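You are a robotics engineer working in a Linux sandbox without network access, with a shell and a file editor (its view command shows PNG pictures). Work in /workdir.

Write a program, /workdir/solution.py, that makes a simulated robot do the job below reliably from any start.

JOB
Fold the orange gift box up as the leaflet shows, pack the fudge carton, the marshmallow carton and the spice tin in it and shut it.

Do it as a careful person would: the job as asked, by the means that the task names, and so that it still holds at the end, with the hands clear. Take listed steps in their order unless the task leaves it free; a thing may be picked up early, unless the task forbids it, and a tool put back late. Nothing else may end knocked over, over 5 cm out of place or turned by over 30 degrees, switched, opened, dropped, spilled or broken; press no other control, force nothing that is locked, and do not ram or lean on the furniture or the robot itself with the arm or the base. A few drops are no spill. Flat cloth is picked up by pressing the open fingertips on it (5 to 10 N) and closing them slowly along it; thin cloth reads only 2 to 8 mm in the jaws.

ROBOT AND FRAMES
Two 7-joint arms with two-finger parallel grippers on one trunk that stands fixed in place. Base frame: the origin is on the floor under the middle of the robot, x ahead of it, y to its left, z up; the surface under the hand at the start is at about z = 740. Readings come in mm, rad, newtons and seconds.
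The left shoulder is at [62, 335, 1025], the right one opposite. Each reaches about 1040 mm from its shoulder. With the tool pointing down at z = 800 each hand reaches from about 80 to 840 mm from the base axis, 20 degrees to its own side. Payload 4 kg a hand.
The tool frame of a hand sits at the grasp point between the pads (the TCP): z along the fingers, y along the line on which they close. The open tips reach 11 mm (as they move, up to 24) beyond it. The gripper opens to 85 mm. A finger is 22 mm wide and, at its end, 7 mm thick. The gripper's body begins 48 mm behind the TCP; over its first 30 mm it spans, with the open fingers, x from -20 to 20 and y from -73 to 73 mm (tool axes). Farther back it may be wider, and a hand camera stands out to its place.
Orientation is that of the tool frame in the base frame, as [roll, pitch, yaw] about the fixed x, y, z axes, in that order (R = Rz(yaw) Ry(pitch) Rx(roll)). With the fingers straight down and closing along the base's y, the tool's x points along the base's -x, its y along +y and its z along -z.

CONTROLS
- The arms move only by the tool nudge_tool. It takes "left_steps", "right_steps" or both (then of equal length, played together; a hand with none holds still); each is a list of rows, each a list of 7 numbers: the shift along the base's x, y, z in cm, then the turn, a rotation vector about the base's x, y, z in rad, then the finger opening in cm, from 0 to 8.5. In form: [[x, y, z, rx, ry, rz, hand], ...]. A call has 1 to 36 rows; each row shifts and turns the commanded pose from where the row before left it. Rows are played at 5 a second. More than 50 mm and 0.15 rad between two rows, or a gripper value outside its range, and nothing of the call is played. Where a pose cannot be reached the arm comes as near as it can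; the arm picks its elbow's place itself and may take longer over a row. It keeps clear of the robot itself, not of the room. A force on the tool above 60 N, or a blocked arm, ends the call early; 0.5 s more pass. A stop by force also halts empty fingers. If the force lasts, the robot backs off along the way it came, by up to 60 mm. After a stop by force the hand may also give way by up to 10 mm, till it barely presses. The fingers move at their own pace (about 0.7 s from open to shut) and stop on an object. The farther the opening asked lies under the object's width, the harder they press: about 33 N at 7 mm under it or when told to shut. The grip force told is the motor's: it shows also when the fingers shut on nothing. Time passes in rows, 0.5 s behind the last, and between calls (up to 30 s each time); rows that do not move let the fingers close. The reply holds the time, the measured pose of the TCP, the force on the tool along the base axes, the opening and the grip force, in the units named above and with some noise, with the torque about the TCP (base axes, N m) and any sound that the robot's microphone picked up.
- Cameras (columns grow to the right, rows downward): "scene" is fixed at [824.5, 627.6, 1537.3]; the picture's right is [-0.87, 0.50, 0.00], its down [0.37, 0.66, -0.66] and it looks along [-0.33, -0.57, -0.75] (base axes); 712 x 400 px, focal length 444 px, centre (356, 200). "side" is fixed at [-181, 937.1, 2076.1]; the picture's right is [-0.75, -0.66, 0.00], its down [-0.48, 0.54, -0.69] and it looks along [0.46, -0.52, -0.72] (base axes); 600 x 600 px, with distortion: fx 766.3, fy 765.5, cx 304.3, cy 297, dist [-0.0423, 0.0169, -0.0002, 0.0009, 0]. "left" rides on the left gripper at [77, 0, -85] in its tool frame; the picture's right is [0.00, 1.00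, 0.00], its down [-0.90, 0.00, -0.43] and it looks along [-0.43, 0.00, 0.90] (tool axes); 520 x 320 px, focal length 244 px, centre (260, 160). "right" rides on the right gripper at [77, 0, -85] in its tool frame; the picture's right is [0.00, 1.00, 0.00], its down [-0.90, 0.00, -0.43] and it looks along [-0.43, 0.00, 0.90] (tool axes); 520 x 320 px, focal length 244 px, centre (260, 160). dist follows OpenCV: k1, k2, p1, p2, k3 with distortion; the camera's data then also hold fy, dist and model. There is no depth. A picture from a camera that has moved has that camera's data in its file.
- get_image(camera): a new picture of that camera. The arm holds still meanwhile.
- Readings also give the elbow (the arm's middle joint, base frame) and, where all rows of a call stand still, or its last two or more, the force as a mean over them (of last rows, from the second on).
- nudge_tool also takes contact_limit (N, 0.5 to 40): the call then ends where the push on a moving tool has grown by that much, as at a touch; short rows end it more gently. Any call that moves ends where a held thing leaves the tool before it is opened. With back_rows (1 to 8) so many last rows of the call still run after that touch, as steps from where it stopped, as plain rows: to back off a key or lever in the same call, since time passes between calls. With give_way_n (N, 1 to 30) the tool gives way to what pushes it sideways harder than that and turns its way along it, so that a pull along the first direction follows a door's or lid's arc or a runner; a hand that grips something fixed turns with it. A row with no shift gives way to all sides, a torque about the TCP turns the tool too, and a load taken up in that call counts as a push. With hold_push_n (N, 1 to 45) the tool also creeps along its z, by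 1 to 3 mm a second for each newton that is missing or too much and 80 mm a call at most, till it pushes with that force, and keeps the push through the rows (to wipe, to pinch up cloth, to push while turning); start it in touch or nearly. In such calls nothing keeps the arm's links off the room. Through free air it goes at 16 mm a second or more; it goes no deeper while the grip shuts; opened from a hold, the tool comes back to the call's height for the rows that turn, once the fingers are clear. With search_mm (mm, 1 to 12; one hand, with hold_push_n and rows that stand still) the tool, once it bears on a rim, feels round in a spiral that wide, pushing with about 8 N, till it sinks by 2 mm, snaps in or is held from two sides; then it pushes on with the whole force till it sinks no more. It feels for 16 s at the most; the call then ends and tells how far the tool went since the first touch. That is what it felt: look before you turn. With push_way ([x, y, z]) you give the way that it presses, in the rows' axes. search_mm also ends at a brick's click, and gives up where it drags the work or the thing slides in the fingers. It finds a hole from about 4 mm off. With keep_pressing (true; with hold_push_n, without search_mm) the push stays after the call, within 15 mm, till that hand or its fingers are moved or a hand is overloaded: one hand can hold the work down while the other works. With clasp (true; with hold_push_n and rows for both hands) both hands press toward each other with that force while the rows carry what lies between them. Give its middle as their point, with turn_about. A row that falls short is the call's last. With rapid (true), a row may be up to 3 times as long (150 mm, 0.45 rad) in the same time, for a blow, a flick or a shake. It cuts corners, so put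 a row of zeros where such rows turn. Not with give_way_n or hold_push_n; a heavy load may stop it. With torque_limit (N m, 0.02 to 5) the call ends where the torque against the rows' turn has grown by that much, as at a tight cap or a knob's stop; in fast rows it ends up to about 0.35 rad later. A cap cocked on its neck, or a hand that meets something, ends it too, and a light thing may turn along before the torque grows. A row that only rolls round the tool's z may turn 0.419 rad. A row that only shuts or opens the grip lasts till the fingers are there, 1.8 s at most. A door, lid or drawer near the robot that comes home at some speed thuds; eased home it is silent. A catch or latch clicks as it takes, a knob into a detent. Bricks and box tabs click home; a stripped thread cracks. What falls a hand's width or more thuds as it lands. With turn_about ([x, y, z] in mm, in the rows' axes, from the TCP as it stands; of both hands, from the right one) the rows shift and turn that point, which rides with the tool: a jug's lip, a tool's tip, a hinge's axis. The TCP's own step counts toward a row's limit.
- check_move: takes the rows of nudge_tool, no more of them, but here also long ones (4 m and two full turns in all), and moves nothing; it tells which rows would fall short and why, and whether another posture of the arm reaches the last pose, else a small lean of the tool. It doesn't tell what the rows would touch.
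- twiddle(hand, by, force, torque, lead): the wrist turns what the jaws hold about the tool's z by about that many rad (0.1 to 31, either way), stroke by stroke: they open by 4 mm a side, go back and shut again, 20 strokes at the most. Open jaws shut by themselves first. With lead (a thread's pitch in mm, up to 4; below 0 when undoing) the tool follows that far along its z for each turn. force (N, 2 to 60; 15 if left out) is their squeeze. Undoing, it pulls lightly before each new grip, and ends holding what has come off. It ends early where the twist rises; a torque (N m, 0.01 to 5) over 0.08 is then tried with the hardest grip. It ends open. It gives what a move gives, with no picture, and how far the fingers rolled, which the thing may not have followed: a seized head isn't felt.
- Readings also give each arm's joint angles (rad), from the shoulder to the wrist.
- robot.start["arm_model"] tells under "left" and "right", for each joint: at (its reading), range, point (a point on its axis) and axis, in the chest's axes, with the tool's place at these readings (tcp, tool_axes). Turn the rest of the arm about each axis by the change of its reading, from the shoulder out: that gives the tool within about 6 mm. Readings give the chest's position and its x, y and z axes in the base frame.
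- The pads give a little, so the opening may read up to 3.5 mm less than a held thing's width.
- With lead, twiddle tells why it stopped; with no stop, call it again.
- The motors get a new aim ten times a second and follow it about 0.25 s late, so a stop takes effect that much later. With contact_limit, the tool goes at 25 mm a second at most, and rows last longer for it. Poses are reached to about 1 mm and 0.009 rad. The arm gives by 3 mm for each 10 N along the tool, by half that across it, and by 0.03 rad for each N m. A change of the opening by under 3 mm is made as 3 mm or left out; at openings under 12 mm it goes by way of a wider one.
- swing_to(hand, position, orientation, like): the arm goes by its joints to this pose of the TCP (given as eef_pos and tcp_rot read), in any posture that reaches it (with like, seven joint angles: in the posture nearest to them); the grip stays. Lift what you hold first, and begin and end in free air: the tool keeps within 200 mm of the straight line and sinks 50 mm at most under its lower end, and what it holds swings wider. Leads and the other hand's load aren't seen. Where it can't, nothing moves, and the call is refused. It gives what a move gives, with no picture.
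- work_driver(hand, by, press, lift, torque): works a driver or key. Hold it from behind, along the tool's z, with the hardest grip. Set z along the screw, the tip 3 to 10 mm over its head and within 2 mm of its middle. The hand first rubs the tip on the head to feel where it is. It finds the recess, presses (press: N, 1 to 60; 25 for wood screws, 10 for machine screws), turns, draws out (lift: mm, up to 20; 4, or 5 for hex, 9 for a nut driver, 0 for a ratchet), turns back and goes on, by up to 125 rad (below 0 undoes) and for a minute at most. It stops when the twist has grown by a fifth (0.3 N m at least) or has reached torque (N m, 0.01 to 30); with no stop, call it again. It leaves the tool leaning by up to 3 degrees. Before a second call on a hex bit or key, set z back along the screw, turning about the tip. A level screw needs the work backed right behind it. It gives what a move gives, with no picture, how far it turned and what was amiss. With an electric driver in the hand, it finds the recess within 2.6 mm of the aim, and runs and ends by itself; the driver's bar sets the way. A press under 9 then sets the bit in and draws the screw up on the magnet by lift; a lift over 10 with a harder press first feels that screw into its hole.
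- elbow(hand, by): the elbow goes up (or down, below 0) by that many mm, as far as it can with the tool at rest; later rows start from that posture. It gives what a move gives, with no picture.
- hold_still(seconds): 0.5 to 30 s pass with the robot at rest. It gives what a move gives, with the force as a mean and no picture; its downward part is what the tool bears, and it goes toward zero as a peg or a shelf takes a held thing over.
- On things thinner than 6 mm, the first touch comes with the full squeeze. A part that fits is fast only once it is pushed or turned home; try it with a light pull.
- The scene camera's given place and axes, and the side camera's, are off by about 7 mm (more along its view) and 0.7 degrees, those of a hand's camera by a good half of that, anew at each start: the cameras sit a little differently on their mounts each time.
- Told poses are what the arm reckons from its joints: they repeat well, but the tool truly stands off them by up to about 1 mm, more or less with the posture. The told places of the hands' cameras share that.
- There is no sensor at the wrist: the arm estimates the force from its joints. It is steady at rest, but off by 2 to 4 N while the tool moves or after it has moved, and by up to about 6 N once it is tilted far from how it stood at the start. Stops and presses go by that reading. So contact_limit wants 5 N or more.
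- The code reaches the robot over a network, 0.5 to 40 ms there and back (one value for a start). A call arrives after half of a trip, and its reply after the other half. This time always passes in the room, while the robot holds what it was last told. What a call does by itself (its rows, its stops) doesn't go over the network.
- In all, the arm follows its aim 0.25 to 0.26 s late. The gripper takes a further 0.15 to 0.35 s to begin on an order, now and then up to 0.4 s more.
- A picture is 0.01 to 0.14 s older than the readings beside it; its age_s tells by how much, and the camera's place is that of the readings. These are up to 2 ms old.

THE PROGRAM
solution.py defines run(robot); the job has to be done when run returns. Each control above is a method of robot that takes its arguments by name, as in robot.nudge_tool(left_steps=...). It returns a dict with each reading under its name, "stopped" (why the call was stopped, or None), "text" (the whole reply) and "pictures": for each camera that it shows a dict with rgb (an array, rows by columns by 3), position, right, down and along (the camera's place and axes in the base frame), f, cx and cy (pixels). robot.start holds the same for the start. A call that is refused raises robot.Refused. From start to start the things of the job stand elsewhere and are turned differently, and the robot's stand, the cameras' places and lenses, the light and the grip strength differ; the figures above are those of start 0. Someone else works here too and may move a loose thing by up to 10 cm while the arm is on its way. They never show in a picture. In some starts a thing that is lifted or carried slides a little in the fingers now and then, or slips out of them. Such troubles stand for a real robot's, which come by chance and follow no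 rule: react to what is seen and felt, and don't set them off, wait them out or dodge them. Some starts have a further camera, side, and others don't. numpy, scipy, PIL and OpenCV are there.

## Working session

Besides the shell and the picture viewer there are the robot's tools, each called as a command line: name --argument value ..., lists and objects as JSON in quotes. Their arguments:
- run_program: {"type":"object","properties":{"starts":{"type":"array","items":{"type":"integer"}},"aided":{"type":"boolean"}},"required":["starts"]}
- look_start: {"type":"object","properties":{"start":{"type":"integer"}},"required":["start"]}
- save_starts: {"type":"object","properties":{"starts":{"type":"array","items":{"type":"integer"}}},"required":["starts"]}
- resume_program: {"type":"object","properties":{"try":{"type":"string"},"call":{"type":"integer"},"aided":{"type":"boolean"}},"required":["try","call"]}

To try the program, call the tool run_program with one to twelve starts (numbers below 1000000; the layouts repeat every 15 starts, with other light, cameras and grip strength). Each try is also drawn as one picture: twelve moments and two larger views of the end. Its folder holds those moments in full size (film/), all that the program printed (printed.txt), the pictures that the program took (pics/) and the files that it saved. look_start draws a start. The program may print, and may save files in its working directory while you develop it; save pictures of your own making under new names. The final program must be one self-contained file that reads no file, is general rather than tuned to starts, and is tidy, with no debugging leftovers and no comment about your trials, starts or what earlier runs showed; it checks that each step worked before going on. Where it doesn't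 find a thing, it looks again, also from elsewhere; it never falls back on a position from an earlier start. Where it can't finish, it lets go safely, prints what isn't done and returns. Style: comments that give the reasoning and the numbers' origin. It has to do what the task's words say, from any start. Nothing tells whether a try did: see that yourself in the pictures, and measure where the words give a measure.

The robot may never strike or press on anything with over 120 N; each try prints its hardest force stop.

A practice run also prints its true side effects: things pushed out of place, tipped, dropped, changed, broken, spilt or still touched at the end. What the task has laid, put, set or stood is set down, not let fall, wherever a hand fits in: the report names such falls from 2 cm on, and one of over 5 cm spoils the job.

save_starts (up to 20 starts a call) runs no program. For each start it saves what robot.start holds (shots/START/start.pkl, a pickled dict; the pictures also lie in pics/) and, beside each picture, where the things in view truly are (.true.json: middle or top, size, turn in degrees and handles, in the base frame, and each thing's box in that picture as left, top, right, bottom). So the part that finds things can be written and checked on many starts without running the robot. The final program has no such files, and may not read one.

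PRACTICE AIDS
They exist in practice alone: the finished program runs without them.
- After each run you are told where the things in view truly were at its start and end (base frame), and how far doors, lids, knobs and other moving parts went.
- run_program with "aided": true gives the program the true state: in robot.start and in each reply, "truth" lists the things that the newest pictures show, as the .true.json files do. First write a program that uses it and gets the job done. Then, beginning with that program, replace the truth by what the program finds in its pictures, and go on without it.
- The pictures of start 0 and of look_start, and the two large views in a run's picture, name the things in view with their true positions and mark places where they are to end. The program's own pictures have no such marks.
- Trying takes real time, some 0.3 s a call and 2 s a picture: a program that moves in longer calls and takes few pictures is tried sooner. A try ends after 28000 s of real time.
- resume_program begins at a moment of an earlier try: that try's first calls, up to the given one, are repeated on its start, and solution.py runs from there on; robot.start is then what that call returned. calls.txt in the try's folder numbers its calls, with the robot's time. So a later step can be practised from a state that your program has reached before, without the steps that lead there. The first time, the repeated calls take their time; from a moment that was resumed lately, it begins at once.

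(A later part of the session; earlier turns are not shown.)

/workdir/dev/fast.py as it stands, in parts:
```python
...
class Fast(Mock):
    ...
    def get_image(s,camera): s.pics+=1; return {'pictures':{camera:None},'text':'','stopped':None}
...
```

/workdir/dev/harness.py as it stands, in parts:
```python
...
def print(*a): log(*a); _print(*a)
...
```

View /tmp/s100.png

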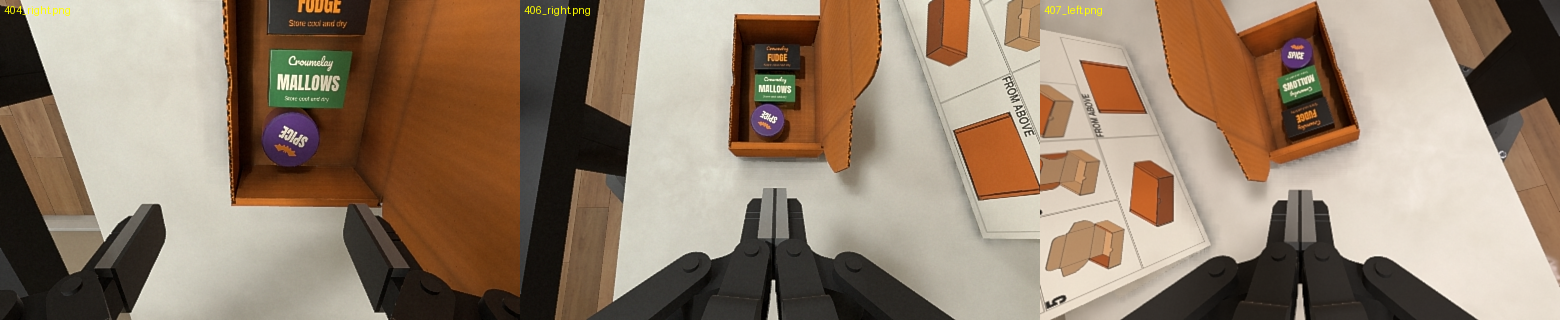

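View /tmp/s103.png

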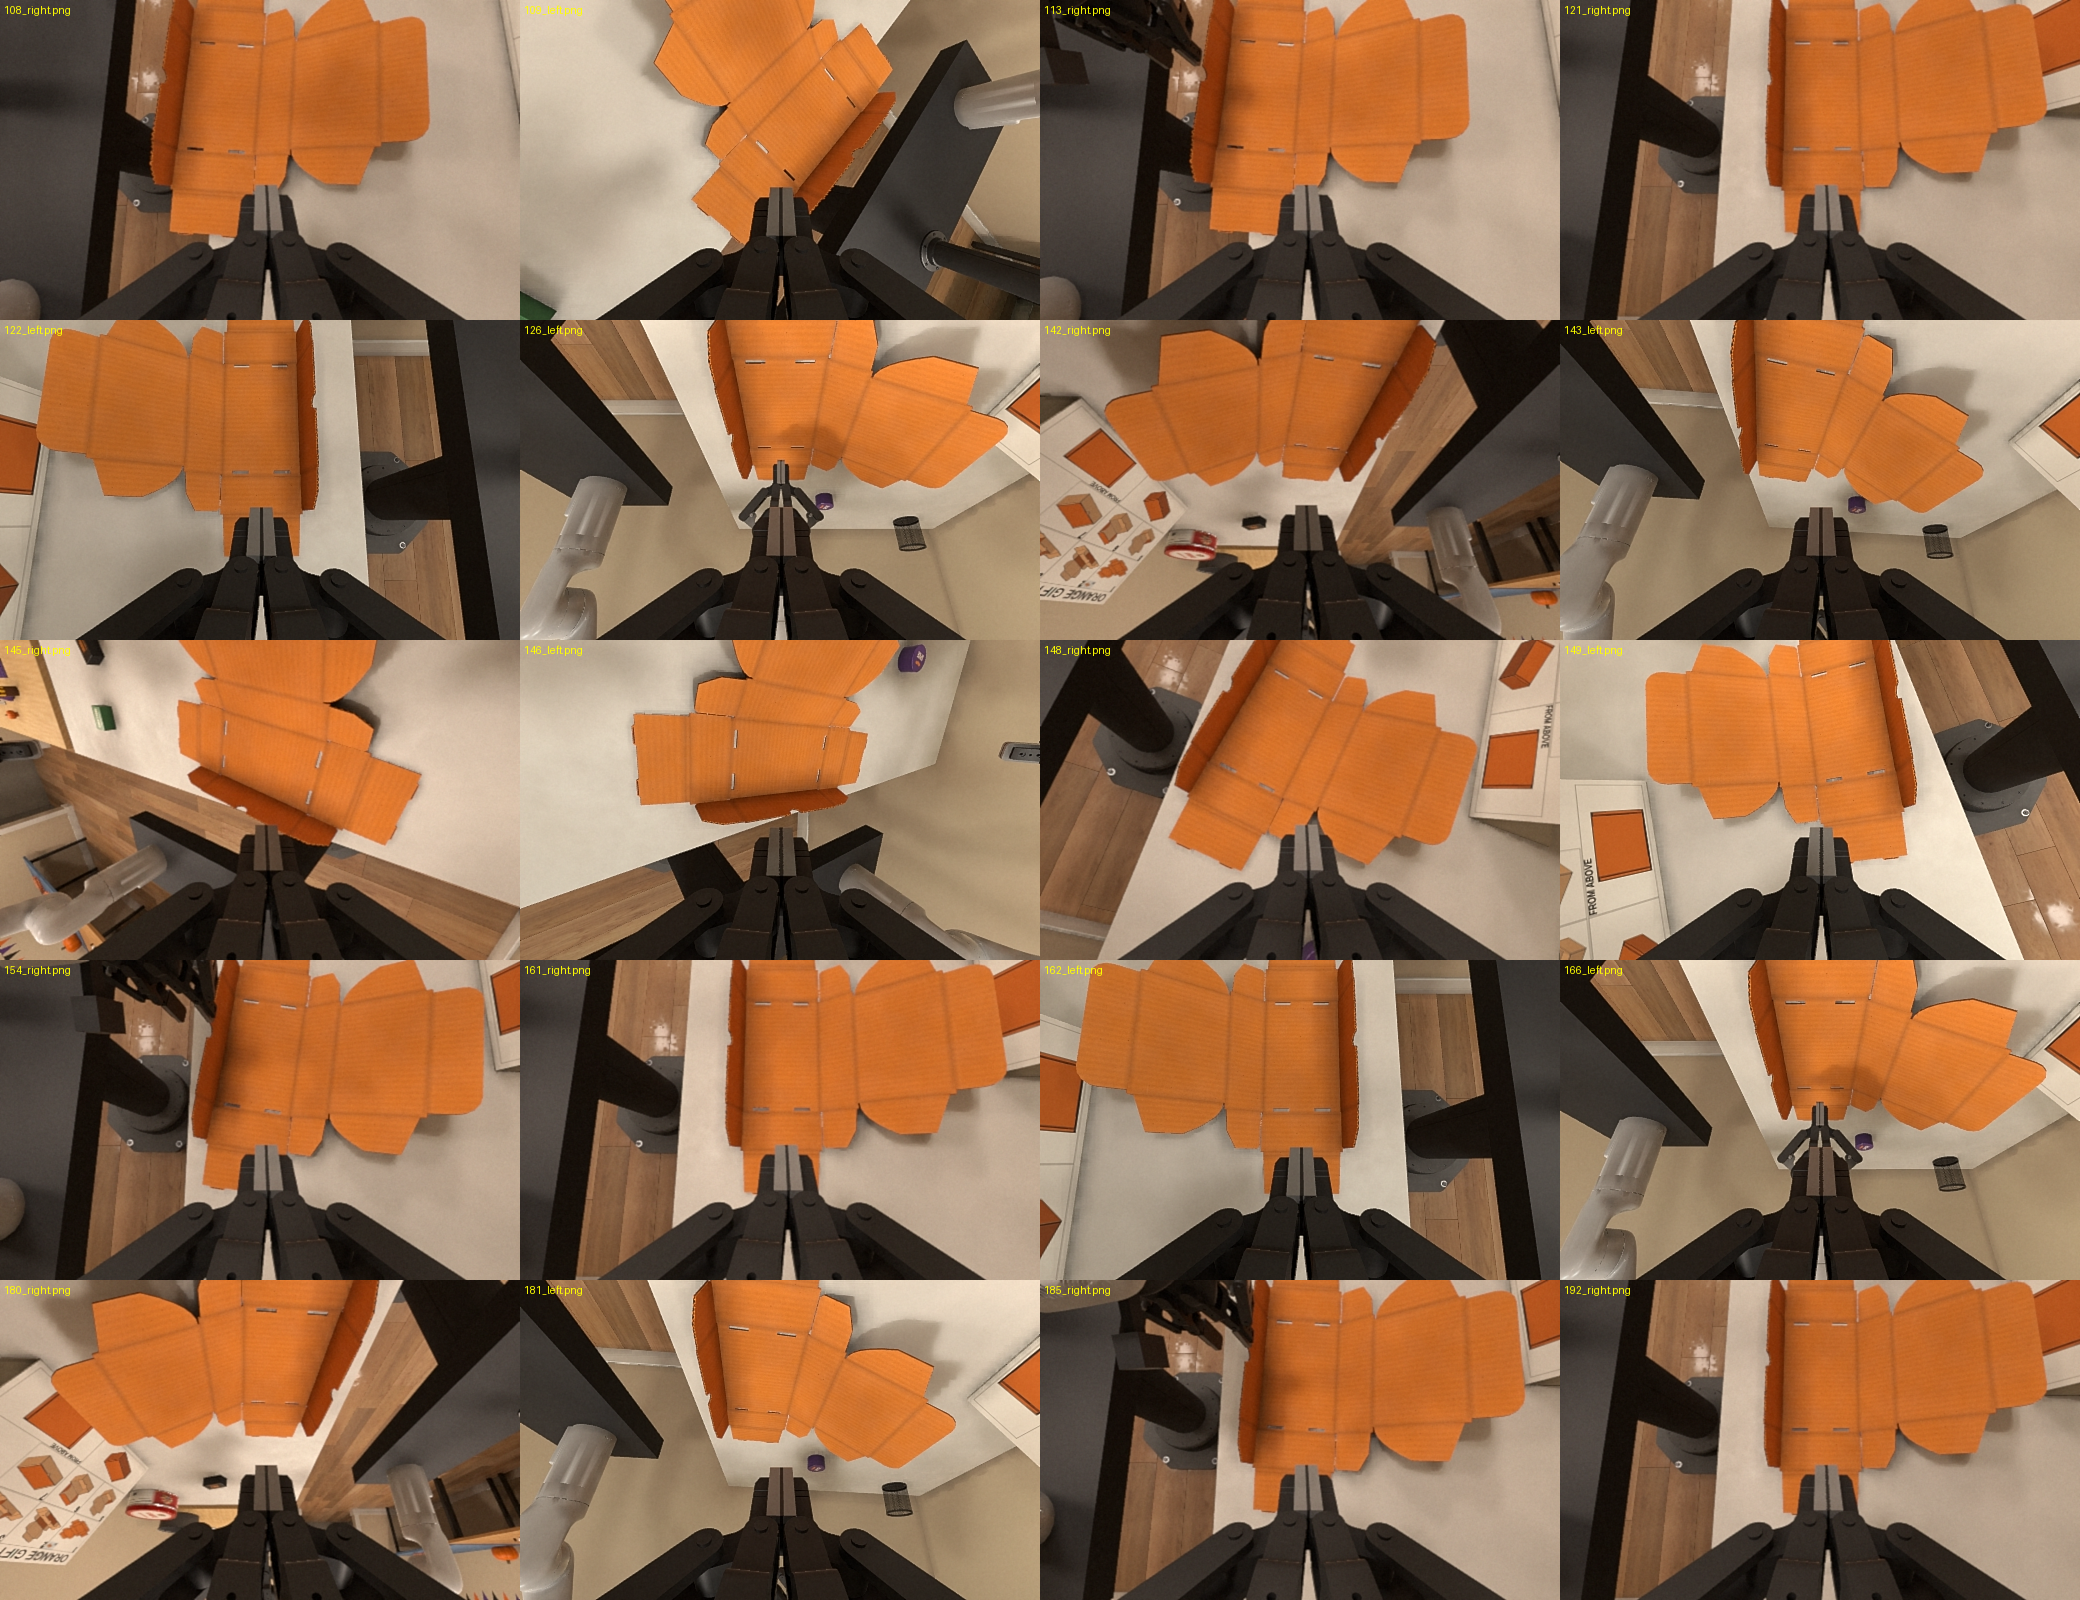

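```bash
cd /workdir && cat dev/build.py && ls dev && cat src/d_arms.py
```

```text
#!/usr/bin/env python
"""build.py final | build.py LAST [run:step ...]"""
import os,sys,glob,json,re,py_compile
src=''.join(open(f).read() for f in sorted(glob.glob('/workdir/src/*.py')))
if sys.argv[1]!='final':
    R=[]
    for a in sys.argv[2:]:
        r,k=a.split(':'); d=glob.glob(f'/workdir/runs/{r}*')[0]
        s=json.load(open(glob.glob(f'{d}/**/state_{k}.json',recursive=True)[0]))
        s['t']=float(re.search(rf'STEP {k} .* t=([\d.]+)',open(d+'/printed.txt').read()+''.join(open(f).read() for f in glob.glob(d+'/log.txt'))).group(1)); R.append(s); print(d,'call',s['n'],'t',s['t'])
    src+=f'\nLAST={sys.argv[1]}\nMAXFAIL=4\nDROPS={os.environ.get("DROPS","{}")}\nRESUME={R!r}\n'+open('/workdir/dev/harness.py').read()
open('/workdir/solution.py','w').write(src); py_compile.compile('/workdir/solution.py',doraise=True)
S38.py
S45.py
S46.py
S53.py
build.py
col.py
core.py
ctl.py
e1.py
e10.py
e2.py
e3.py
e4.py
e5.py
e6.py
e7.py
e8.py
e9.py
ed.py
exp.sh
expbase.py
fast.py
final_061.py
fold.py
fold_old.py
harness.py
items2.py
jf.py
jl.py
kin.py
layouts.py
lib.py
m1.py
m2.py
m3.py
m4.py
m5.py
m6.py
mk.sh
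mock.py
mont.py
off.py
opt.py
rand.py
rect.py
src_041
src_052
src_054
t1.py
t10.py
t11.py
t12.py
t13.py
t14.py
t15.py
t16.py
t17.py
t2.py
t20.py
t21.py
t22.py
t3.py
t4.py
t5.py
t6.py
t7.py
t8.py
t9.py
x1.py
x2.py
x3.py
x4.py
x5.py
x6.py

# ---------------------------------------------------------------------------------------------
# Moving.

def lean_and_roll(hand, turn):
    """An orientation as the lean of the fingers from straight down (a level rotation vector) and the
    camera's bearing, in degrees. The wrist can't roll through 210, so the bearing is cut there."""
    axis = np.cross(-Z, turn[:, 2])
    lean = axis / max(norm(axis), 1e-9) * math.degrees(math.atan2(norm(axis), -turn[2, 2]))
    camera = Rotation.from_rotvec(-lean, degrees=True).apply(turn[:, 0])
    return np.array([*lean[:2], wrap(hand * math.degrees(math.atan2(camera[1], camera[0])) - 30) + 30])


def sweep(hand, first, last):
    """Change of lean and roll between two waypoints. Only a short roll of a leaning hand may cross the cut:
    that can go on from -140 to -185, and does so with its elbow in, where 175 would force the elbow out."""
    ends = [lean_and_roll(hand, way.turn) for way in (first, last)]
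    change = ends[1] - ends[0]
    if abs(change[2]) > 300 and min(norm(end[:2]) for end in ends) > 25:
        change[2] = wrap(change[2])
    return change


def rows_needed(hand, first, last):
    """At most 8.3 degrees a row; the robot allows 8.6."""
    change = sweep(hand, first, last)
    return max(1, math.ceil(max(norm(last.position - first.position) / last.pace,
                                (norm(change[:2]) + abs(change[2])) / 8.3) - 1e-6))


def between(hand, first, last, share):
    *lean, roll = lean_and_roll(hand, first.turn) + share * sweep(hand, first, last)
    turn = Rotation.from_rotvec([*lean, 0], degrees=True).as_matrix() @ rot(Z, hand * roll) @ np.diag([1, -1, -1])
    return Way(first.position + share * (last.position - first.position), turn,
               first.opening + share * (last.opening - first.opening))


def shifted(way, shift, pace=45):
    return way._replace(position=way.position + shift, pace=pace)


def backed(way, distance, pace=45):
    """The same waypoint, drawn back along the fingers."""
    return shifted(way, -distance * way.turn[:, 2], pace)


def arm_line(hand, way):
    """From the shoulder to the wrist, which by the arm's model is 310 mm behind the TCP."""
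    return backed(way, 310).position - SHOULDER[hand]


def in_reach(hand, way, spare=0):
    """The arm spans 235 to 735 mm. Near both ends the joints run fast, so some of that is left unused."""
    return 310 + spare < norm(arm_line(hand, way)) < 705 - spare


def posture(hand, way):
    """Joint angles to aim for: the elbow up, and tipped so that it takes some of the roll off the wrist."""
    roll = math.radians(lean_and_roll(hand, way.turn)[2])
    return [-0.25 * roll, 0.45, -0.35 * roll, 1.7, -0.5, 1.2, roll]


class Arms:
    """Plays waypoints as rows, and keeps track of the pose that each hand has been told."""

    def __init__(self, robot):
        self.robot, self.reply, self.clicks = robot, robot.start, 0
        self.aim = {hand: self.measured(hand) for hand in NAME}

    def call(self, control, **arguments):
        try:
            self.reply = {**self.reply, **getattr(self.robot, control)(**arguments)}   # a picture brings no readings
        except self.robot.Refused as refusal:
            raise Trouble(f"{control} was refused: {refusal}") from refusal
        self.clicks += sum(line.count("click") for line in self.reply["text"].splitlines() if "heard" in line)
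        if self.cut_short():
            for hand in NAME:
                self.adopt(hand)
        return self.reply

    def cut_short(self):
        """Why the last call ended early, or None."""
        return self.reply["stopped"] or ("a pose is out of reach" if "short by" in self.reply["text"] else None)

    def reading(self, hand, name):
        return np.array(self.reply[f"{NAME[hand]}_{name}"], float)

    def measured(self, hand):
        turn = Rotation.from_euler("xyz", self.reading(hand, "tcp_rot")).as_matrix()
        return Way(self.reading(hand, "eef_pos"), turn, float(self.reading(hand, "opening")))

    def roll(self, hand):
        """The camera's bearing, counted the way that the wrist has rolled to it."""
        roll = lean_and_roll(hand, self.aim[hand].turn)[2]
        return roll - 360 if roll > 140 and self.reading(hand, "joint angles")[6] < 0 else roll

    def adopt(self, hand):
        """After a stop the robot takes the measured pose as the commanded one."""
        self.aim[hand] = self.measured(hand)._replace(opening=self.aim[hand].opening)

    def move(self, paths, feel=None, unbroken=False):
        """paths: the waypoints of one hand or both; both hands pass their n-th ones together. Gives True where
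        the move has ended early: with feel (N) at a touch, with unbroken where something has left the fingers."""
        plan, last = [], dict(self.aim)
        for index in range(max(map(len, paths.values()))):
            goal = {**last, **{hand: path[min(index, len(path) - 1)] for hand, path in paths.items()}}
            count = max(rows_needed(hand, last[hand], goal[hand]) for hand in paths)
            plan += [{hand: between(hand, last[hand], goal[hand], (k + 1) / count) for hand in NAME} for k in range(count)]
            last = goal
        hands = list(paths)
        while plan:
            steps = {f"{NAME[hand]}_steps": [self.row(hand, ways[hand]) for ways in plan[:36]] for hand in hands}
            reply = self.call("nudge_tool", **steps, **({"contact_limit": feel} if feel else {}))
            why = self.cut_short()
            if not why:
                plan = plan[36:]
            elif "left the tool" in why and not unbroken:
                # Card that slides off a finger counts as a lost load. Go on, and let a hand that
                # was pressing press again.
                plan, hands = plan[int(re.search(r"row (\d+)", why).group(1)) - 1:], list(NAME)
            elif "left the tool" in why or feel and reply["stopped"]:
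                return True
            else:
                raise Trouble(why)
        return False

    def row(self, hand, way):
        """The row that leads from the hand's aim to a waypoint, cut down to what a row may do."""
        aim = self.aim[hand]
        shift, turn = way.position - aim.position, Rotation.from_matrix(way.turn @ aim.turn.T).as_rotvec()
        shift, turn = shift / max(1, norm(shift) / 49.5), turn / max(1, norm(turn) / 0.149)
        self.aim[hand] = Way(aim.position + shift, Rotation.from_rotvec(turn).as_matrix() @ aim.turn, way.opening)
        return [*(shift / 10).tolist(), *turn.tolist(), float(np.clip(way.opening / 10, 0, 8.5))]

    def go(self, hand, *path, **options):
        return self.move({hand: path}, **options)

    def grip(self, hand, opening):
        """Sets the fingers, and gives the opening that they come to."""
        self.go(hand, self.aim[hand]._replace(opening=opening))
        return self.measured(hand).opening

    def wait(self, seconds):
        self.call("hold_still", seconds=seconds)

    def swing(self, hand, way):
        self.call("swing_to", hand=NAME[hand], position=way.position.tolist(),
                  orientation=Rotation.from_matrix(way.turn).as_euler("xyz").tolist(), like=posture(hand, way))
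        if self.cut_short():
            raise Trouble(self.cut_short())
        self.aim[hand] = way._replace(opening=self.aim[hand].opening)

    def lower_elbow(self, hand, by):
        """The elbow goes down on the side to which it already leans, and that has to be the outer one."""
        def outward():
            across = np.cross(arm_line(hand, self.aim[hand]), hand * Z)
            return (self.reading(hand, "elbow") - SHOULDER[hand]) @ across / norm(across)

        if outward() < 35:
            self.swing(hand, self.aim[hand])
        self.call("elbow", hand=NAME[hand], by=-by)
        if outward() < 0:
            raise Trouble("the elbow has gone inward")

    def settle(self, ways):
        """Takes hands to places in free air. An arm whose shoulder or wrist has gone through its straight
        position, or whose elbow has crept outward, would get into trouble later, so it is swung back."""
        try:
            self.move({hand: [way] for hand, way in ways.items()})
        except Trouble as trouble:
            if "reach" not in str(trouble):
                raise
        for hand, way in ways.items():
            joints, elbow = self.reading(hand, "joint angles"), self.reading(hand, "elbow")
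            if (min(joints[1], joints[5]) < 0.1 or abs(joints[2] - posture(hand, way)[2]) > 0.55 or abs(elbow[1]) > 490
                    or norm(self.measured(hand).position - way.position) > 3):
                with suppress(Trouble):            # it can look from where it is, too
                    self.swing(hand, way)

    def balls(self, hand):
        """Balls that cover what this hand's camera may see of the robot: all pads, and the other arm."""
        balls = []
        for owner in NAME:
            position, turn, opening, _ = self.measured(owner)
            balls += [(position + turn @ (0, side * (opening / 2 + 4), tip_length(opening) - back), 15)
                      for side in (1, -1) for back in (6, 18, 30, 42)]
        position, turn, _, _ = self.measured(-hand)
        wrist = position - 310 * turn[:, 2]
        links = [position + turn @ (77, 0, -90), *np.linspace(position - 75 * turn[:, 2], wrist, 8),
                 *np.linspace(wrist, self.reading(-hand, "elbow"), 8)]
        return balls + [(point, 55) for point in links]
```

```bash
cd /workdir && cat src/e_bench.py; cat dev/harness*.py 2>/dev/null | head -150
```

```text
# ---------------------------------------------------------------------------------------------
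# Keeping track of the table and the things on it.

ROOM = Frame(0, 0)
# Places for both hands to look down from: y to the hand's own side, x, height, camera's bearing.
# The first three show the blank from three sides, which tells the cameras' mounts from its place; the fourth
# shows the table's two ends. Between them, all show a small thing whole wherever a hand can reach it.
VANTAGES = [(260, 470, 320, 180), (170, 570, 260, 0), (190, 550, 270, -90), (470, 590, 260, -90), (230, 640, 260, -90),
            (160, 470, 300, 0), (470, 560, 290, 90), (330, 600, 290, 90), (230, 660, 260, 180)]


class Bench:
    def __init__(self, robot):
        self.arms = Arms(robot)
        self.eyes = {hand: Eye() for hand in NAME}
        self.items = [Item("fudge carton", ["warm", "black"], (70, 42, 30)), Item("marshmallow carton", ["green"], (60, 42, 32)),
                      Item("spice tin", ["purple"], (49, 49, 32), is_round=True)]
        self.box = None                            # frame in the middle of the box's floor
        self.angles = dict.fromkeys(CREASES, 0.0)
        self.edge = None                           # frame on the table's near edge
        self.overviews = []

    def state(self, box=None):
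        box = box or self.box
        return np.array([*box.origin[:2], box.yaw, *self.angles.values()])

    def view(self, hand):
        picture = self.arms.call("get_image", camera=NAME[hand])["pictures"][NAME[hand]]
        return View(picture, self.eyes[hand], self.arms.balls(hand))

    def overview(self, y, x, height, camera):
        self.arms.move({hand: [ROOM.pose(hand, (y, x, height), attitude(camera))] for hand in NAME})
        self.overviews += [self.view(hand) for hand in NAME]

    def survey(self):
        """Finds the flat blank and the table's edge, and with them how the cameras sit."""
        def swing(*hands):
            for hand in hands:
                self.arms.swing(hand, ROOM.pose(hand, VANTAGES[0][:3], attitude(VANTAGES[0][3])))

        try:
            swing(RIGHT, LEFT)
        except Trouble:            # the left hand may have stood in the right one's way
            swing(LEFT, RIGHT)
        for count, vantage in enumerate(VANTAGES):
            self.overview(*vantage)
            if count < 2:
                continue
            views = self.overviews[-6:]
            sights, spread = [(view, view.card) for view in views], [50, 50, 20] + [0] * len(CREASES)
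            guesses = box_guesses(self.state(Frame(560, 0)), views[:4], 240, 180)
            guess = min((fit(box_solid, guess, spread, sights, reaches=(14,) * 4)[0] for guess in guesses),
                        key=lambda state: mismatch(box_solid(state), sights))
            state, share = fit(box_solid, guess, spread, sights, eyes=self.eyes.values())
            # Seen from before the table, its front face would pass for its top.
            edge = table_edge([view for view in self.overviews if view.told_place[0] > 530])
            if share > 0.85 and edge:
                self.box, self.edge = Frame(*state[:3]), edge
                return
            for eye in self.eyes.values():
                eye.mount = np.zeros(6)
        raise Trouble("the flat box and the table's edge were not both seen")

    def post(self, hand, camera=None, box=None):
        """Where a hand waits and watches: on its own side, above the open lid (232 mm)."""
        camera = np.clip(self.arms.roll(hand) if camera is None else camera, -140, 110)   # well within the wrist's range
        middle = Frame(*np.clip((box or self.box).origin[:2], (420, -100), (600, 100)))
        return middle.pose(hand, (170, 0, 246), attitude(camera, 35))

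    def look(self, cameras, folded=()):
        """Sends hands to their posts, as {hand: camera's bearing or None}, and finds the box anew.
        The creases in folded may stand at any angle."""
        for other in (None, 0, 110):
            self.arms.settle({hand: self.post(hand, camera if other is None else other) for hand, camera in cameras.items()})
            if self.locate([self.view(hand) for hand in cameras], folded):
                if other is not None:
                    self.arms.settle({hand: self.post(hand, camera) for hand, camera in cameras.items()})
                return
        raise Trouble("the box was not recognised")

    def locate(self, views, folded=()):
        """Fits place and creases of the box to these views; False if no fit explains them."""
        sights, expected = [(view, view.card) for view in views], self.state()
        # An unbroken crease stays flat; a broken one creeps and is moved by its neighbours.
        spread = [30, 30, 10] + [20 if name in folded else 6 if angle > 10 else 1.5 for name, angle in self.angles.items()]

        def refined(state):
            state = fit(box_solid, expected, spread, sights, state, reaches=(14, 14, 7, 7))[0]
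            for k in (3 + CREASES.index(name) for name in folded):
                options = [np.where(np.arange(len(state)) == k, angle, state) for angle in (state[k], *range(0, 121, 15))]
                state = min(options, key=lambda option: mismatch(box_solid(option), sights) + abs(option[k] - expected[k]))
            return fit(box_solid, expected, spread, sights, state, reaches=(7, 7, 7, 3, 3, 3))

        state, share = refined(expected)
        if share < 0.75:           # somebody may have moved it
            fits = [(state, share)] + [refined(guess) for guess in box_guesses(expected, views, 135, 45)]
            state, share = min(fits, key=lambda result: mismatch(box_solid(result[0]), sights))
        if share > 0.55:
            self.box, self.angles = Frame(*state[:3]), dict(zip(CREASES, state[3:]))
        return share > 0.55

    def lies_at(self, goal, depth, turn):
        u, v, _ = goal.local(self.box.origin)
        return abs(u) < 25 and abs(v) < depth and abs(wrap(self.box.yaw - goal.yaw)) < turn

    def in_box(self, point):
        u, v, _ = self.box.local((*point[:2], 0))
        return abs(u) < SIDE_CREASE and abs(v) < HALF_DEPTH

    def packed(self):
        return [item for item in self.items if item.place[3] == CARD and self.in_box(item.place)]

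    def sight(self, item, views, least=0.66):
        """Takes the item's place from the view that shows it best; False if none does."""
        def supports(point):
            if item.handled and self.in_box(point):                   # it may have slipped onto a side wall or another thing
                return [CARD, 61] + [CARD + other.size[2] for other in self.packed() if other is not item]
            u, v, _ = self.edge.local(point)
            return [0] * bool(abs(u) < 620 and 0 < v < 500)           # the leaflet stands 470 mm or more behind the edge

        score, place, lie = max((sighting for view in views for sighting in item_sightings(item, view, supports)),
                                key=lambda sighting: sighting[0], default=(0, 0, 0))
        if score > least:
            item.place, (item.size, item.is_round), item.lost = place, lie, False
        return score > least

    def search(self, item):
        """Looks from one place after another until the item shows."""
        self.arms.move({hand: [self.post(hand)] for hand in NAME})
        if self.sight(item, [self.view(hand) for hand in NAME]):
            return
        for vantage in VANTAGES[3:] + VANTAGES[:3]:
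            self.overview(*vantage)
            if self.sight(item, self.overviews[-2:]):
                return
        raise Trouble(f"the {item.name} was not found")


# ======================= DEV HARNESS =======================
import json, time, traceback
np.set_printoptions(precision=1, suppress=True, linewidth=220)
def tname(n):
    if isinstance(n, str): return {"floor": "-", "front": "front wall", "back": "back wall", "lid": "lid", "tuck": "tuck flap"}[n]
    return NAME[n[1]] + " " + {"wing": "lid wing", "outer": "outer wall", "top": "wall top", "inner": "inner wall"}.get(n[0], n[0])
def short(n): return n[:2] if isinstance(n, str) else NAME[n[1]][0].upper() + "".join(w[0] for w in n[0].split())
JL = []; LOG = []; _print = print
def log(*a): LOG.append(" ".join(map(str, a)))
def print(*a): log(*a); _print(*a)
_fit = fit; SHARE = [0]
def fit(*a, **k):
    r = _fit(*a, **k); SHARE[0] = r[1]; return r
class DevArms(Arms):
    n = 0; truth = {}
    def call(self, control, **a):
        try: rep = super().call(control, **a)
        except Trouble: print("  REFUSED", control); raise
        self.n += 1; self.note(rep)
        odd = [l for l in rep["text"].split("\n") if l.strip() and not l.startswith(("t:", "left_", "right_", "chest", "left joints", "right joints", "stops so far"))]
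        fr = [f for f in traceback.extract_stack() if f.name not in ("call", "move", "go", "grip", "carry", "wait", "swing")][-1]
        if odd and control != "get_image":
            log(f"  #{self.n} {fr.name}:{fr.lineno} TEXT", [l[:230] for l in odd])
        big = {h: round(norm(self.reading(h, "force"))) for h in NAME}
        if max(big.values()) > 32: log(f"  #{self.n} force", big)
        if control != "get_image":
            JL.append(dict(n=self.n, t=rep["t"], fn=fr.name, line=fr.lineno, control=control, args=a, q={h: self.reading(h, "joint angles").tolist() for h in NAME},
                           el={h: self.reading(h, "elbow").tolist() for h in NAME}, f={h: self.reading(h, "force").tolist() for h in NAME},
                           p={h: self.reading(h, "eef_pos").tolist() for h in NAME}, r={h: self.reading(h, "tcp_rot").tolist() for h in NAME},
                           o={h: float(self.reading(h, "opening")) for h in NAME}))
        return rep
    def note(self, rep):
        t = rep.get("truth")
        if t:
            for x in (t["things"] if isinstance(t, dict) else t): self.truth[x["name"].replace("orange gift box ", "")] = dict(x, n=self.n)
class Dev(Job):
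    def __init__(self, robot):
        super().__init__(robot); self.arms = DevArms(robot); self.arms.note(robot.start)
    def locate(self, views, folded=()):
        ok = super().locate(views, folded); self.report(self.state(), SHARE[0] if ok else -1); return ok
    def report(self, state, share):
        T = self.arms.truth; b = T.get("orange gift box"); o = f"  #{self.arms.n} look q{share:.2f} at {state[:3]}"
        if b: o += f" err{np.r_[state[:2] - b['centre'][:2], wrap(state[2] - b['yaw'])]}" + (f" TILT{b['tilt']}" if b['tilt'] > 2 else "")
        for n, a in zip(CREASES, state[3:]):
            t = T.get(tname(n)); t = t["now"] if t and t["n"] >= self.arms.n - 1 and "now" in t else None
            if abs(a) > 5 or (t and abs(t) > 5): o += f" {short(n)}{a:.0f}" + ("" if t is None else f"/{t:.0f}")
        log(o)
    def sight(self, item, views, least=0.66):
        S = sorted((round(float(s[0]), 2) for v in views for s in item_sightings(item, v, lambda p: [CARD * self.in_box(p)])), reverse=True)
        ok = super().sight(item, views, least); t = self.arms.truth.get(item.name)
        if ok or S: log(f"  #{self.arms.n} {item.name[:5]} {S[:3]}", *([item.place, item.size[1], t and np.r_[item.place[:2] - t["centre"][:2], wrap(item.place[2] - t["yaw"], 180)]] if ok else ["no"]))
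        return ok
    def save(self, k):
        d = dict(k=k, n=self.arms.n, eyes={h: [e.white.tolist(), e.mount.tolist()] for h, e in self.eyes.items()}, state=self.state().tolist(),
                 edge=[*self.edge.origin[:2].tolist(), float(self.edge.yaw)],
                 items=[[None if i.place is None else list(map(float, i.place)), i.size, i.is_round, i.handled] for i in self.items],
                 aim={h: [w.position.tolist(), w.turn.tolist(), float(w.opening)] for h, w in self.arms.aim.items()})
        json.dump(d, open(f"state_{k}.json", "w"))
    def restore(self, d):
        for h, (w, m) in d["eyes"].items(): self.eyes[int(h)].white, self.eyes[int(h)].mount = np.float32(w), np.array(m)
        self.box, self.angles, self.edge = Frame(*d["state"][:3]), dict(zip(CREASES, [0.0] * (len(CREASES) + 3 - len(d["state"])) + d["state"][3:])), Frame(*d["edge"])
        for i, (p, s, r, hd) in zip(self.items, d["items"]): i.place, i.size, i.is_round, i.handled = None if p is None else np.array(p), tuple(s), r, hd; i.lost = p is None
        for h, (p, R, o) in d["aim"].items(): self.arms.aim[int(h)] = Way(np.array(p), np.array(R), o)
        self.arms.n = d["n"]
    def run(self):
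        steps = self.steps(); first = 0; t0 = time.time()
        try:
            d = None
            for c in RESUME:
                if abs(c["t"] - self.arms.reply["t"]) < 0.3: d = c
            if d: self.restore(d); first = d["k"]
            else:
                assert self.arms.reply["t"] < 1, self.arms.reply["t"]
                self.survey(); self.report(self.state(), 0); log("edge", self.edge.origin[0], self.edge.yaw, [e.mount for e in self.eyes.values()])
            for k in range(first, min(LAST + 1, len(steps))):
                log(f"STEP {k} {steps[k].what} #{self.arms.n} t={self.arms.reply['t']:.2f} real={time.time() - t0:.0f}"); self.save(k)
                self.carry_out(steps[k])
            print(f"STEP {k + 1} END #{self.arms.n} t={self.arms.reply['t']:.2f} real={time.time() - t0:.0f}"); self.save(k + 1)
        except Trouble as trouble:
            print("STOPPED", trouble)
        except Exception:
            print(traceback.format_exc())
        open("log.txt", "w").write("\n".join(LOG) + "\n"); json.dump(JL, open("joints.json", "w"))
    def carry_out(self, step):
        self.fails = 0
        super().carry_out(step)
    def let_go(self):
        self.fails += 1
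        if self.fails > MAXFAIL: raise Trouble("dev: enough")
        super().let_go()
def run(robot):
    Dev(robot).run()
_carry = Dev.carry
def carry(self, hand, *path, feel=None):
    name = self.load.item.name[:5]
    if len(path) == 3 and abs(abs(self.box.local(path[0].position)[0]) - 190) < 3 and DROPS.get(name):
        u = DROPS[name].pop(0)
        if u is not None:
            u0 = self.box.local(path[1].position)[0]; end = shifted(path[1], self.box.axes @ (u - u0, 0, 0), 35); o = end.opening
            self.arms.go(hand, path[0], end, unbroken=True); self.arms.grip(hand, o + 12); self.arms.wait(1); self.arms.go(hand, shifted(self.arms.aim[hand], 25 * Z)); self.arms.grip(hand, o)
            for c in ("scene", NAME[hand]): self.arms.call("get_image", camera=c)
            t = self.arms.truth[self.load.item.name]
            print("DROP", name, u, "#", self.arms.n, "->", self.box.local(t["centre"]), "yaw", t.get("yaw"), "tilt", t.get("tilt"), "fresh", t["n"] >= self.arms.n - 1)
            path = [self.arms.aim[hand]]
    return _carry(self, hand, *path, feel=feel)
Dev.carry = carry
```

```bash
cd /workdir && python dev/build.py 3 && grep -h "raise the back\|lift the back" runs/*/printed.txt | sort | uniq -c | sort -rn | grep -v STEP | head; grep -l "raise the back wall: " runs/*/printed.txt
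```

```text
      2 raise the back wall: not done yet
      2 raise the back wall: a pose is out of reach
      1 lift the back wall: not done yet
runs/040_start3/printed.txt
runs/040_start7/printed.txt
runs/061_start103/printed.txt
```

run_program --starts '[103]' --aided true

```text
start 103: the program ran to its end; ended at 263 s after 145 calls; force stops 0; side effects: none; picture: runs/062_start103/film.png
truly, at the start (base frame, mm): orange gift box middle [554.0, 93.0, 741.0], turned 148.0 degrees; fudge carton middle [652.0, 405.0, 755.0], turned -155.0 degrees; orange gift box inside top [552.0, 90.0, 743.0], turned 148.0 degrees; marshmallow carton middle [490.0, 420.0, 756.0], turned 177.0 degrees; spice tin middle [622.0, -218.0, 756.0], turned 74.0 degrees; orange gift box left lid wing middle [549.0, -118.0, 741.0], turned to 0.0 degrees (shut 90.0, open 0.0); orange gift box lid middle [458.0, -59.0, 741.0], turned to -0.0 degrees (shut 90.0, open 0.0); orange gift box left back ear middle [610.0, -48.0, 741.0], turned to 0.0 degrees (shut 90.0, open 0.0); orange gift box tuck flap middle [412.0, -130.0, 741.0], turned to 0.0 degrees (shut 90.0, open 0.0); orange gift box back wall middle [506.0, 16.0, 741.0], turned to -0.0 degrees (shut 90.0, open 0.0); orange gift box left outer wall middle [662.0, 24.0, 741.0], turned to 0.0 degrees (shut 90.0, open 0.0); orange gift box right front ear middle [499.0, 234.0, 741.0], turned to -0.0 degrees (shut 90.0, open 0.0); orange gift box right lid wing middle [366.0, -2.0, 741.0], turned to 0.0 degrees (shut 90.0, open 0.0); orange gift box left wall top middle [689.0, 7.0, 741.0], turned to 0.0 degrees (shut 90.0, open 0.0); orange gift box left inner wall middle [716.0, -10.0, 741.0],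 turned to 0.0 degrees (shut 90.0, open 0.0); orange gift box right back ear middle [403.0, 83.0, 741.0], turned to 0.0 degrees (shut 90.0, open 0.0)
truly, at the end (base frame, mm): orange gift box middle [500.0, -82.0, 741.0], turned -89.0 degrees; fudge carton middle [652.0, 405.0, 755.0], turned -155.0 degrees; orange gift box inside top [504.0, -82.0, 743.0], turned -89.0 degrees; marshmallow carton middle [490.0, 420.0, 756.0], turned 177.0 degrees; spice tin middle [537.0, -398.0, 756.0], turned 78.0 degrees; orange gift box left lid wing middle [590.0, 27.0, 857.0], turned to 10.8 degrees (shut 90.0, open 0.0); orange gift box right lid wing middle [596.0, -189.0, 856.0], turned to 0.0 degrees (shut 90.0, open 0.0); orange gift box tuck flap middle [617.0, -80.0, 937.0], turned to -0.0 degrees (shut 90.0, open 0.0); orange gift box right front ear middle [432.0, -205.0, 768.0], turned to 0.2 degrees (shut 90.0, open 0.0); orange gift box lid middle [594.0, -81.0, 855.0], turned to 0.7 degrees (shut 90.0, open 0.0); orange gift box right back ear middle [571.0, -203.0, 768.0], turned to -0.2 degrees (shut 90.0, open 0.0); orange gift box left back ear middle [568.0, 41.0, 768.0], turned to -0.4 degrees (shut 90.0, open 0.0); orange gift box left front ear middle [430.0, 40.0, 768.0], turned to 0.0 degrees (shut 90.0, open 0.0); orange gift box right inner wall middle [502.0, -273.0, 742.0], turned to 0.0 degrees (shut 90.0, open 0.0); orange gift box right wall top middle [502.0, -241.0, 742.0], turned to 0.0 degrees (shut 90.0, open 0.0); orange gift box left inner wall middle [498.0, 110.0, 742.0], turned to 0.0 degrees (shut 90.0, open 0.0)
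truly, parts that move: orange gift box left lid wing turns from 90 (shut) to 0 (open) degrees: 0 at the start, 0 to 13.7 on the way, 10.8 at the end; orange gift box lid turns from 90 (shut) to 0 (open) degrees: -0 at the start, -0 to 6.6 on the way, 0.7 at the end; orange gift box left back ear turns from 90 (shut) to 0 (open) degrees: 0 at the start, -0.4 to 0.2 on the way, -0.4 at the end; orange gift box tuck flap turns from 90 (shut) to 0 (open) degrees: 0 at the start, 0 to 0 on the way, -0 at the end; orange gift box back wall turns from 90 (shut) to 0 (open) degrees: -0 at the start, -0.8 to 134.2 on the way, 73.7 at the end; orange gift box left outer wall turns from 90 (shut) to 0 (open) degrees: 0 at the start, 0 to 0.2 on the way, 0.2 at the end; orange gift box right front ear turns from 90 (shut) to 0 (open) degrees: -0 at the start, -0 to 1 on the way, 0.2 at the end; orange gift box right lid wing turns from 90 (shut) to 0 (open) degrees: 0 at the start, 0 to 0 on the way, 0 at the end
move the things to be packed aside: the spice tin is not squarely between the fingers
move the things to be packed aside: not done yet
STEP 4 END #145 t=262.70 real=357
```

```bash
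cd /workdir && cat runs/062_start103/log.txt | cut -c1-220 | tail -32; sed -n 110,200p runs/061_start103/calls.txt | tr '\n' ';'; grep -h -A1 "STEP 3 " runs/05[0-4]*/log.txt | head -0; for f in runs/04[1-9]*/log.txt runs/05[0-4]*/log.txt; do grep -B1 "STEP 3 " $f | head -1 | grep -o "ba[0-9/-]*" ; done | tr '\n' ' '
```

```text
  #14 spice [0.81, 0.8, 0.66] [ 622.1 -217.9    0.     0. ] 49 [  0.1   0.1 -74. ]
  #16 fudge [0.37, 0.37] no
  #16 spice [0.78, 0.78] [ 622.2 -218.4    0.     0. ] 49 [  0.2  -0.4 -74. ]
move the things to be packed aside: the spice tin is not squarely between the fingers
  #26 look q0.98 at [ 553.6   92.6 -212.4] err[-0.4 -0.4 -0.4]
move the things to be packed aside: not done yet
  #31 fudge [0.38] no
  #31 spice [0.63, 0.33] no
  #43 spice [0.8, 0.47] [ 535.4 -262.4    0.     0. ] 49 [ -0.6  -1.4 -78. ]
  #45 fudge [0.39, 0.34, 0.33] no
  #45 spice [0.76, 0.76, 0.44] [ 536.1 -262.     0.     0. ] 49 [  0.1  -1.  -78. ]
  #51 set_down:879 TEXT ["stopped in row 8 (right hand): the force on the tool changed by as much as was asked; the commanded pose now lies on the row's line, as far along as the tool got"]
  #56 look q0.98 at [ 554.4   92.2 -212.5] err[ 0.4 -0.8 -0.5]
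STEP 1 raise the front wall #56 t=101.90 real=123
  #59 look q0.90 at [ 554.9   91.9 -212.5] err[ 0.9 -1.1 -0.5]
  #66 look q0.99 at [ 514.   105.4 -184. ] err[ 0.  -0.6  0. ]
  #69 look q0.96 at [ 514.1  105.1 -183.8] err[ 0.1 -0.9  0.2]
  #78 look q0.96 at [429.3   0.2 -90.2] err[ 0.3 -0.8 -0.2]
  #81 look q0.97 at [428.8   1.1 -90.5] err[-0.2  0.1 -0.5]
  #91 look q0.99 at [430.5  -0.  -90.5] err[ 0.5 -1.   0.5] fr75/75
STEP 2 lift the back wall #91 t=168.70 real=217
  #94 look q0.99 at [430.6   0.4 -90.6] err[ 0.6 -0.6  0.4] fr75/75
  #102 look q0.97 at [359.5   0.4 -90.1] err[ 0.5  0.4 -0.1] fr75
  #105 look q0.99 at [359.    0.5 -90.1] err[ 0.   0.5 -0.1] fr75/75
  #113 lift_back:1211 TEXT ['stopped in row 5 (right hand): the held thing left the tool; the commanded pose is now the measured one']
  #117 look q0.95 at [357.8  -0.9 -91.7] err[-0.2  0.1  0.3] fr74 ba41 Lw5/11
STEP 3 raise the back wall #117 t=212.00 real=277
  #120 look q0.98 at [358.9  -1.2 -91.8] err[ 0.9 -0.2  0.2] fr74/75 ba42/39 Lw6
  #128 look q0.89 at [499.5 -80.7 -89.9] err[ 0.5 -0.7  0.1] fr74 ba39 Lw6/11
  #132 look q0.99 at [499.5 -80.8 -90. ] err[ 0.5 -0.8 -0. ] fr75/74 ba39/38 Lw10
  #145 look q0.97 at [500.6 -82.  -89.5] err[ 0.6 -0.  -0.5] fr74 ba75 Lw10/11
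STEP 4 END #145 t=262.70 real=357
110 212.1 s nudge_tool;111 215.3 s nudge_tool;112 219.8 s hold_still;113 223.3 s nudge_tool;114 224.6 s nudge_tool;115 225.9 s nudge_tool;116 227.2 s nudge_tool;117 227.3 s get_image;118 227.3 s get_image;119 232.8 s nudge_tool;120 232.8 s get_image;121 232.9 s get_image;122 237.8 s nudge_tool;123 237.8 s get_image;124 237.8 s get_image;125 240.3 s nudge_tool;126 242.7 s nudge_tool;127 243.8 s nudge_tool;128 243.8 s get_image;129 245.2 s nudge_tool;130 246.5 s nudge_tool;131 247.6 s nudge_tool;132 248.7 s nudge_tool;133 249.6 s nudge_tool;134 251.6 s nudge_tool;135 251.6 s get_image;136 251.7 s get_image;137 258.9 s nudge_tool;138 259.6 s nudge_tool;139 259.6 s get_image;140 262.0 s nudge_tool;141 264.5 s nudge_tool;142 265.8 s nudge_tool;143 267.6 s nudge_tool;144 269.3 s nudge_tool;145 271.3 s nudge_tool;146 275.2 s nudge_tool;147 279.7 s hold_still;148 283.1 s nudge_tool;149 284.6 s nudge_tool;150 285.9 s nudge_tool;151 287.4 s nudge_tool;152 287.4 s get_image;153 287.4 s get_image;154 294.6 s nudge_tool;155 299.6 s nudge_tool;156 299.6 s get_image;157 301.1 s nudge_tool;158 302.4 s nudge_tool;159 303.5 s nudge_tool;160 304.8 s nudge_tool;161 305.9 s nudge_tool;162 307.8 s nudge_tool;163 307.8 s get_image;164 307.9 s get_image;165 314.7 s nudge_tool;166 315.4 s nudge_tool;167 315.4 s get_image;168 317.8 s nudge_tool;169 320.3 s nudge_tool;170 321.6 s nudge_tool;171 322.7 s nudge_tool;172 324.2 s nudge_tool;173 329.9 s nudge_tool;174 334.4 s hold_still;175 337.9 s nudge_tool;176 339.2 s nudge_tool;177 340.5 s nudge_tool;178 341.8 s nudge_tool;179 348.9 s swing_to;180 348.9 s get_image;181 349.0 s get_image;182 355.6 s nudge_tool;183 360.5 s nudge_tool;184 360.5 s get_image;185 361.9 s nudge_tool;186 362.9 s nudge_tool;187 365.6 s nudge_tool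;188 367.7 s nudge_tool;189 368.7 s nudge_tool;190 371.0 s nudge_tool;191 371.0 s get_image;192 371.1 s get_image;193 378.7 s nudge_tool;194 379.4 s nudge_tool;195 380.9 s swing_to;196 380.9 s get_image;197 383.1 s nudge_tool;198 387.2 s nudge_tool;199 390.7 s hold_still;200 393.3 s nudge_tool;ba38 ba38 ba37 ba37 ba40 ba40 ba39 ba39 ba41 ba42 ba38 ba38 ba40 ba38 ba37 ba39 ba39 ba40 ba39 ba38 ba40 ba40 ba40 ba40 ba37 ba37 ba40 ba39 ba40 ba39 ba37 ba37 
```

```bash
cd /workdir && cat > solution.py <<'E'
def run(robot):
    print(robot.start["text"][:900])
    for c in ("scene","right","left","side"):
        try: r=robot.get_image(camera=c)
        except robot.Refused: continue
        t=r["truth"]; t=t["things"] if isinstance(t,dict) else t
        for x in t:
            if "gift" in x["name"] and c in("scene","left"): print(c,x["name"][15:],x.get("centre"),x.get("yaw"),x.get("tilt"),x.get("now"))
E
```

```text
(no output)
```

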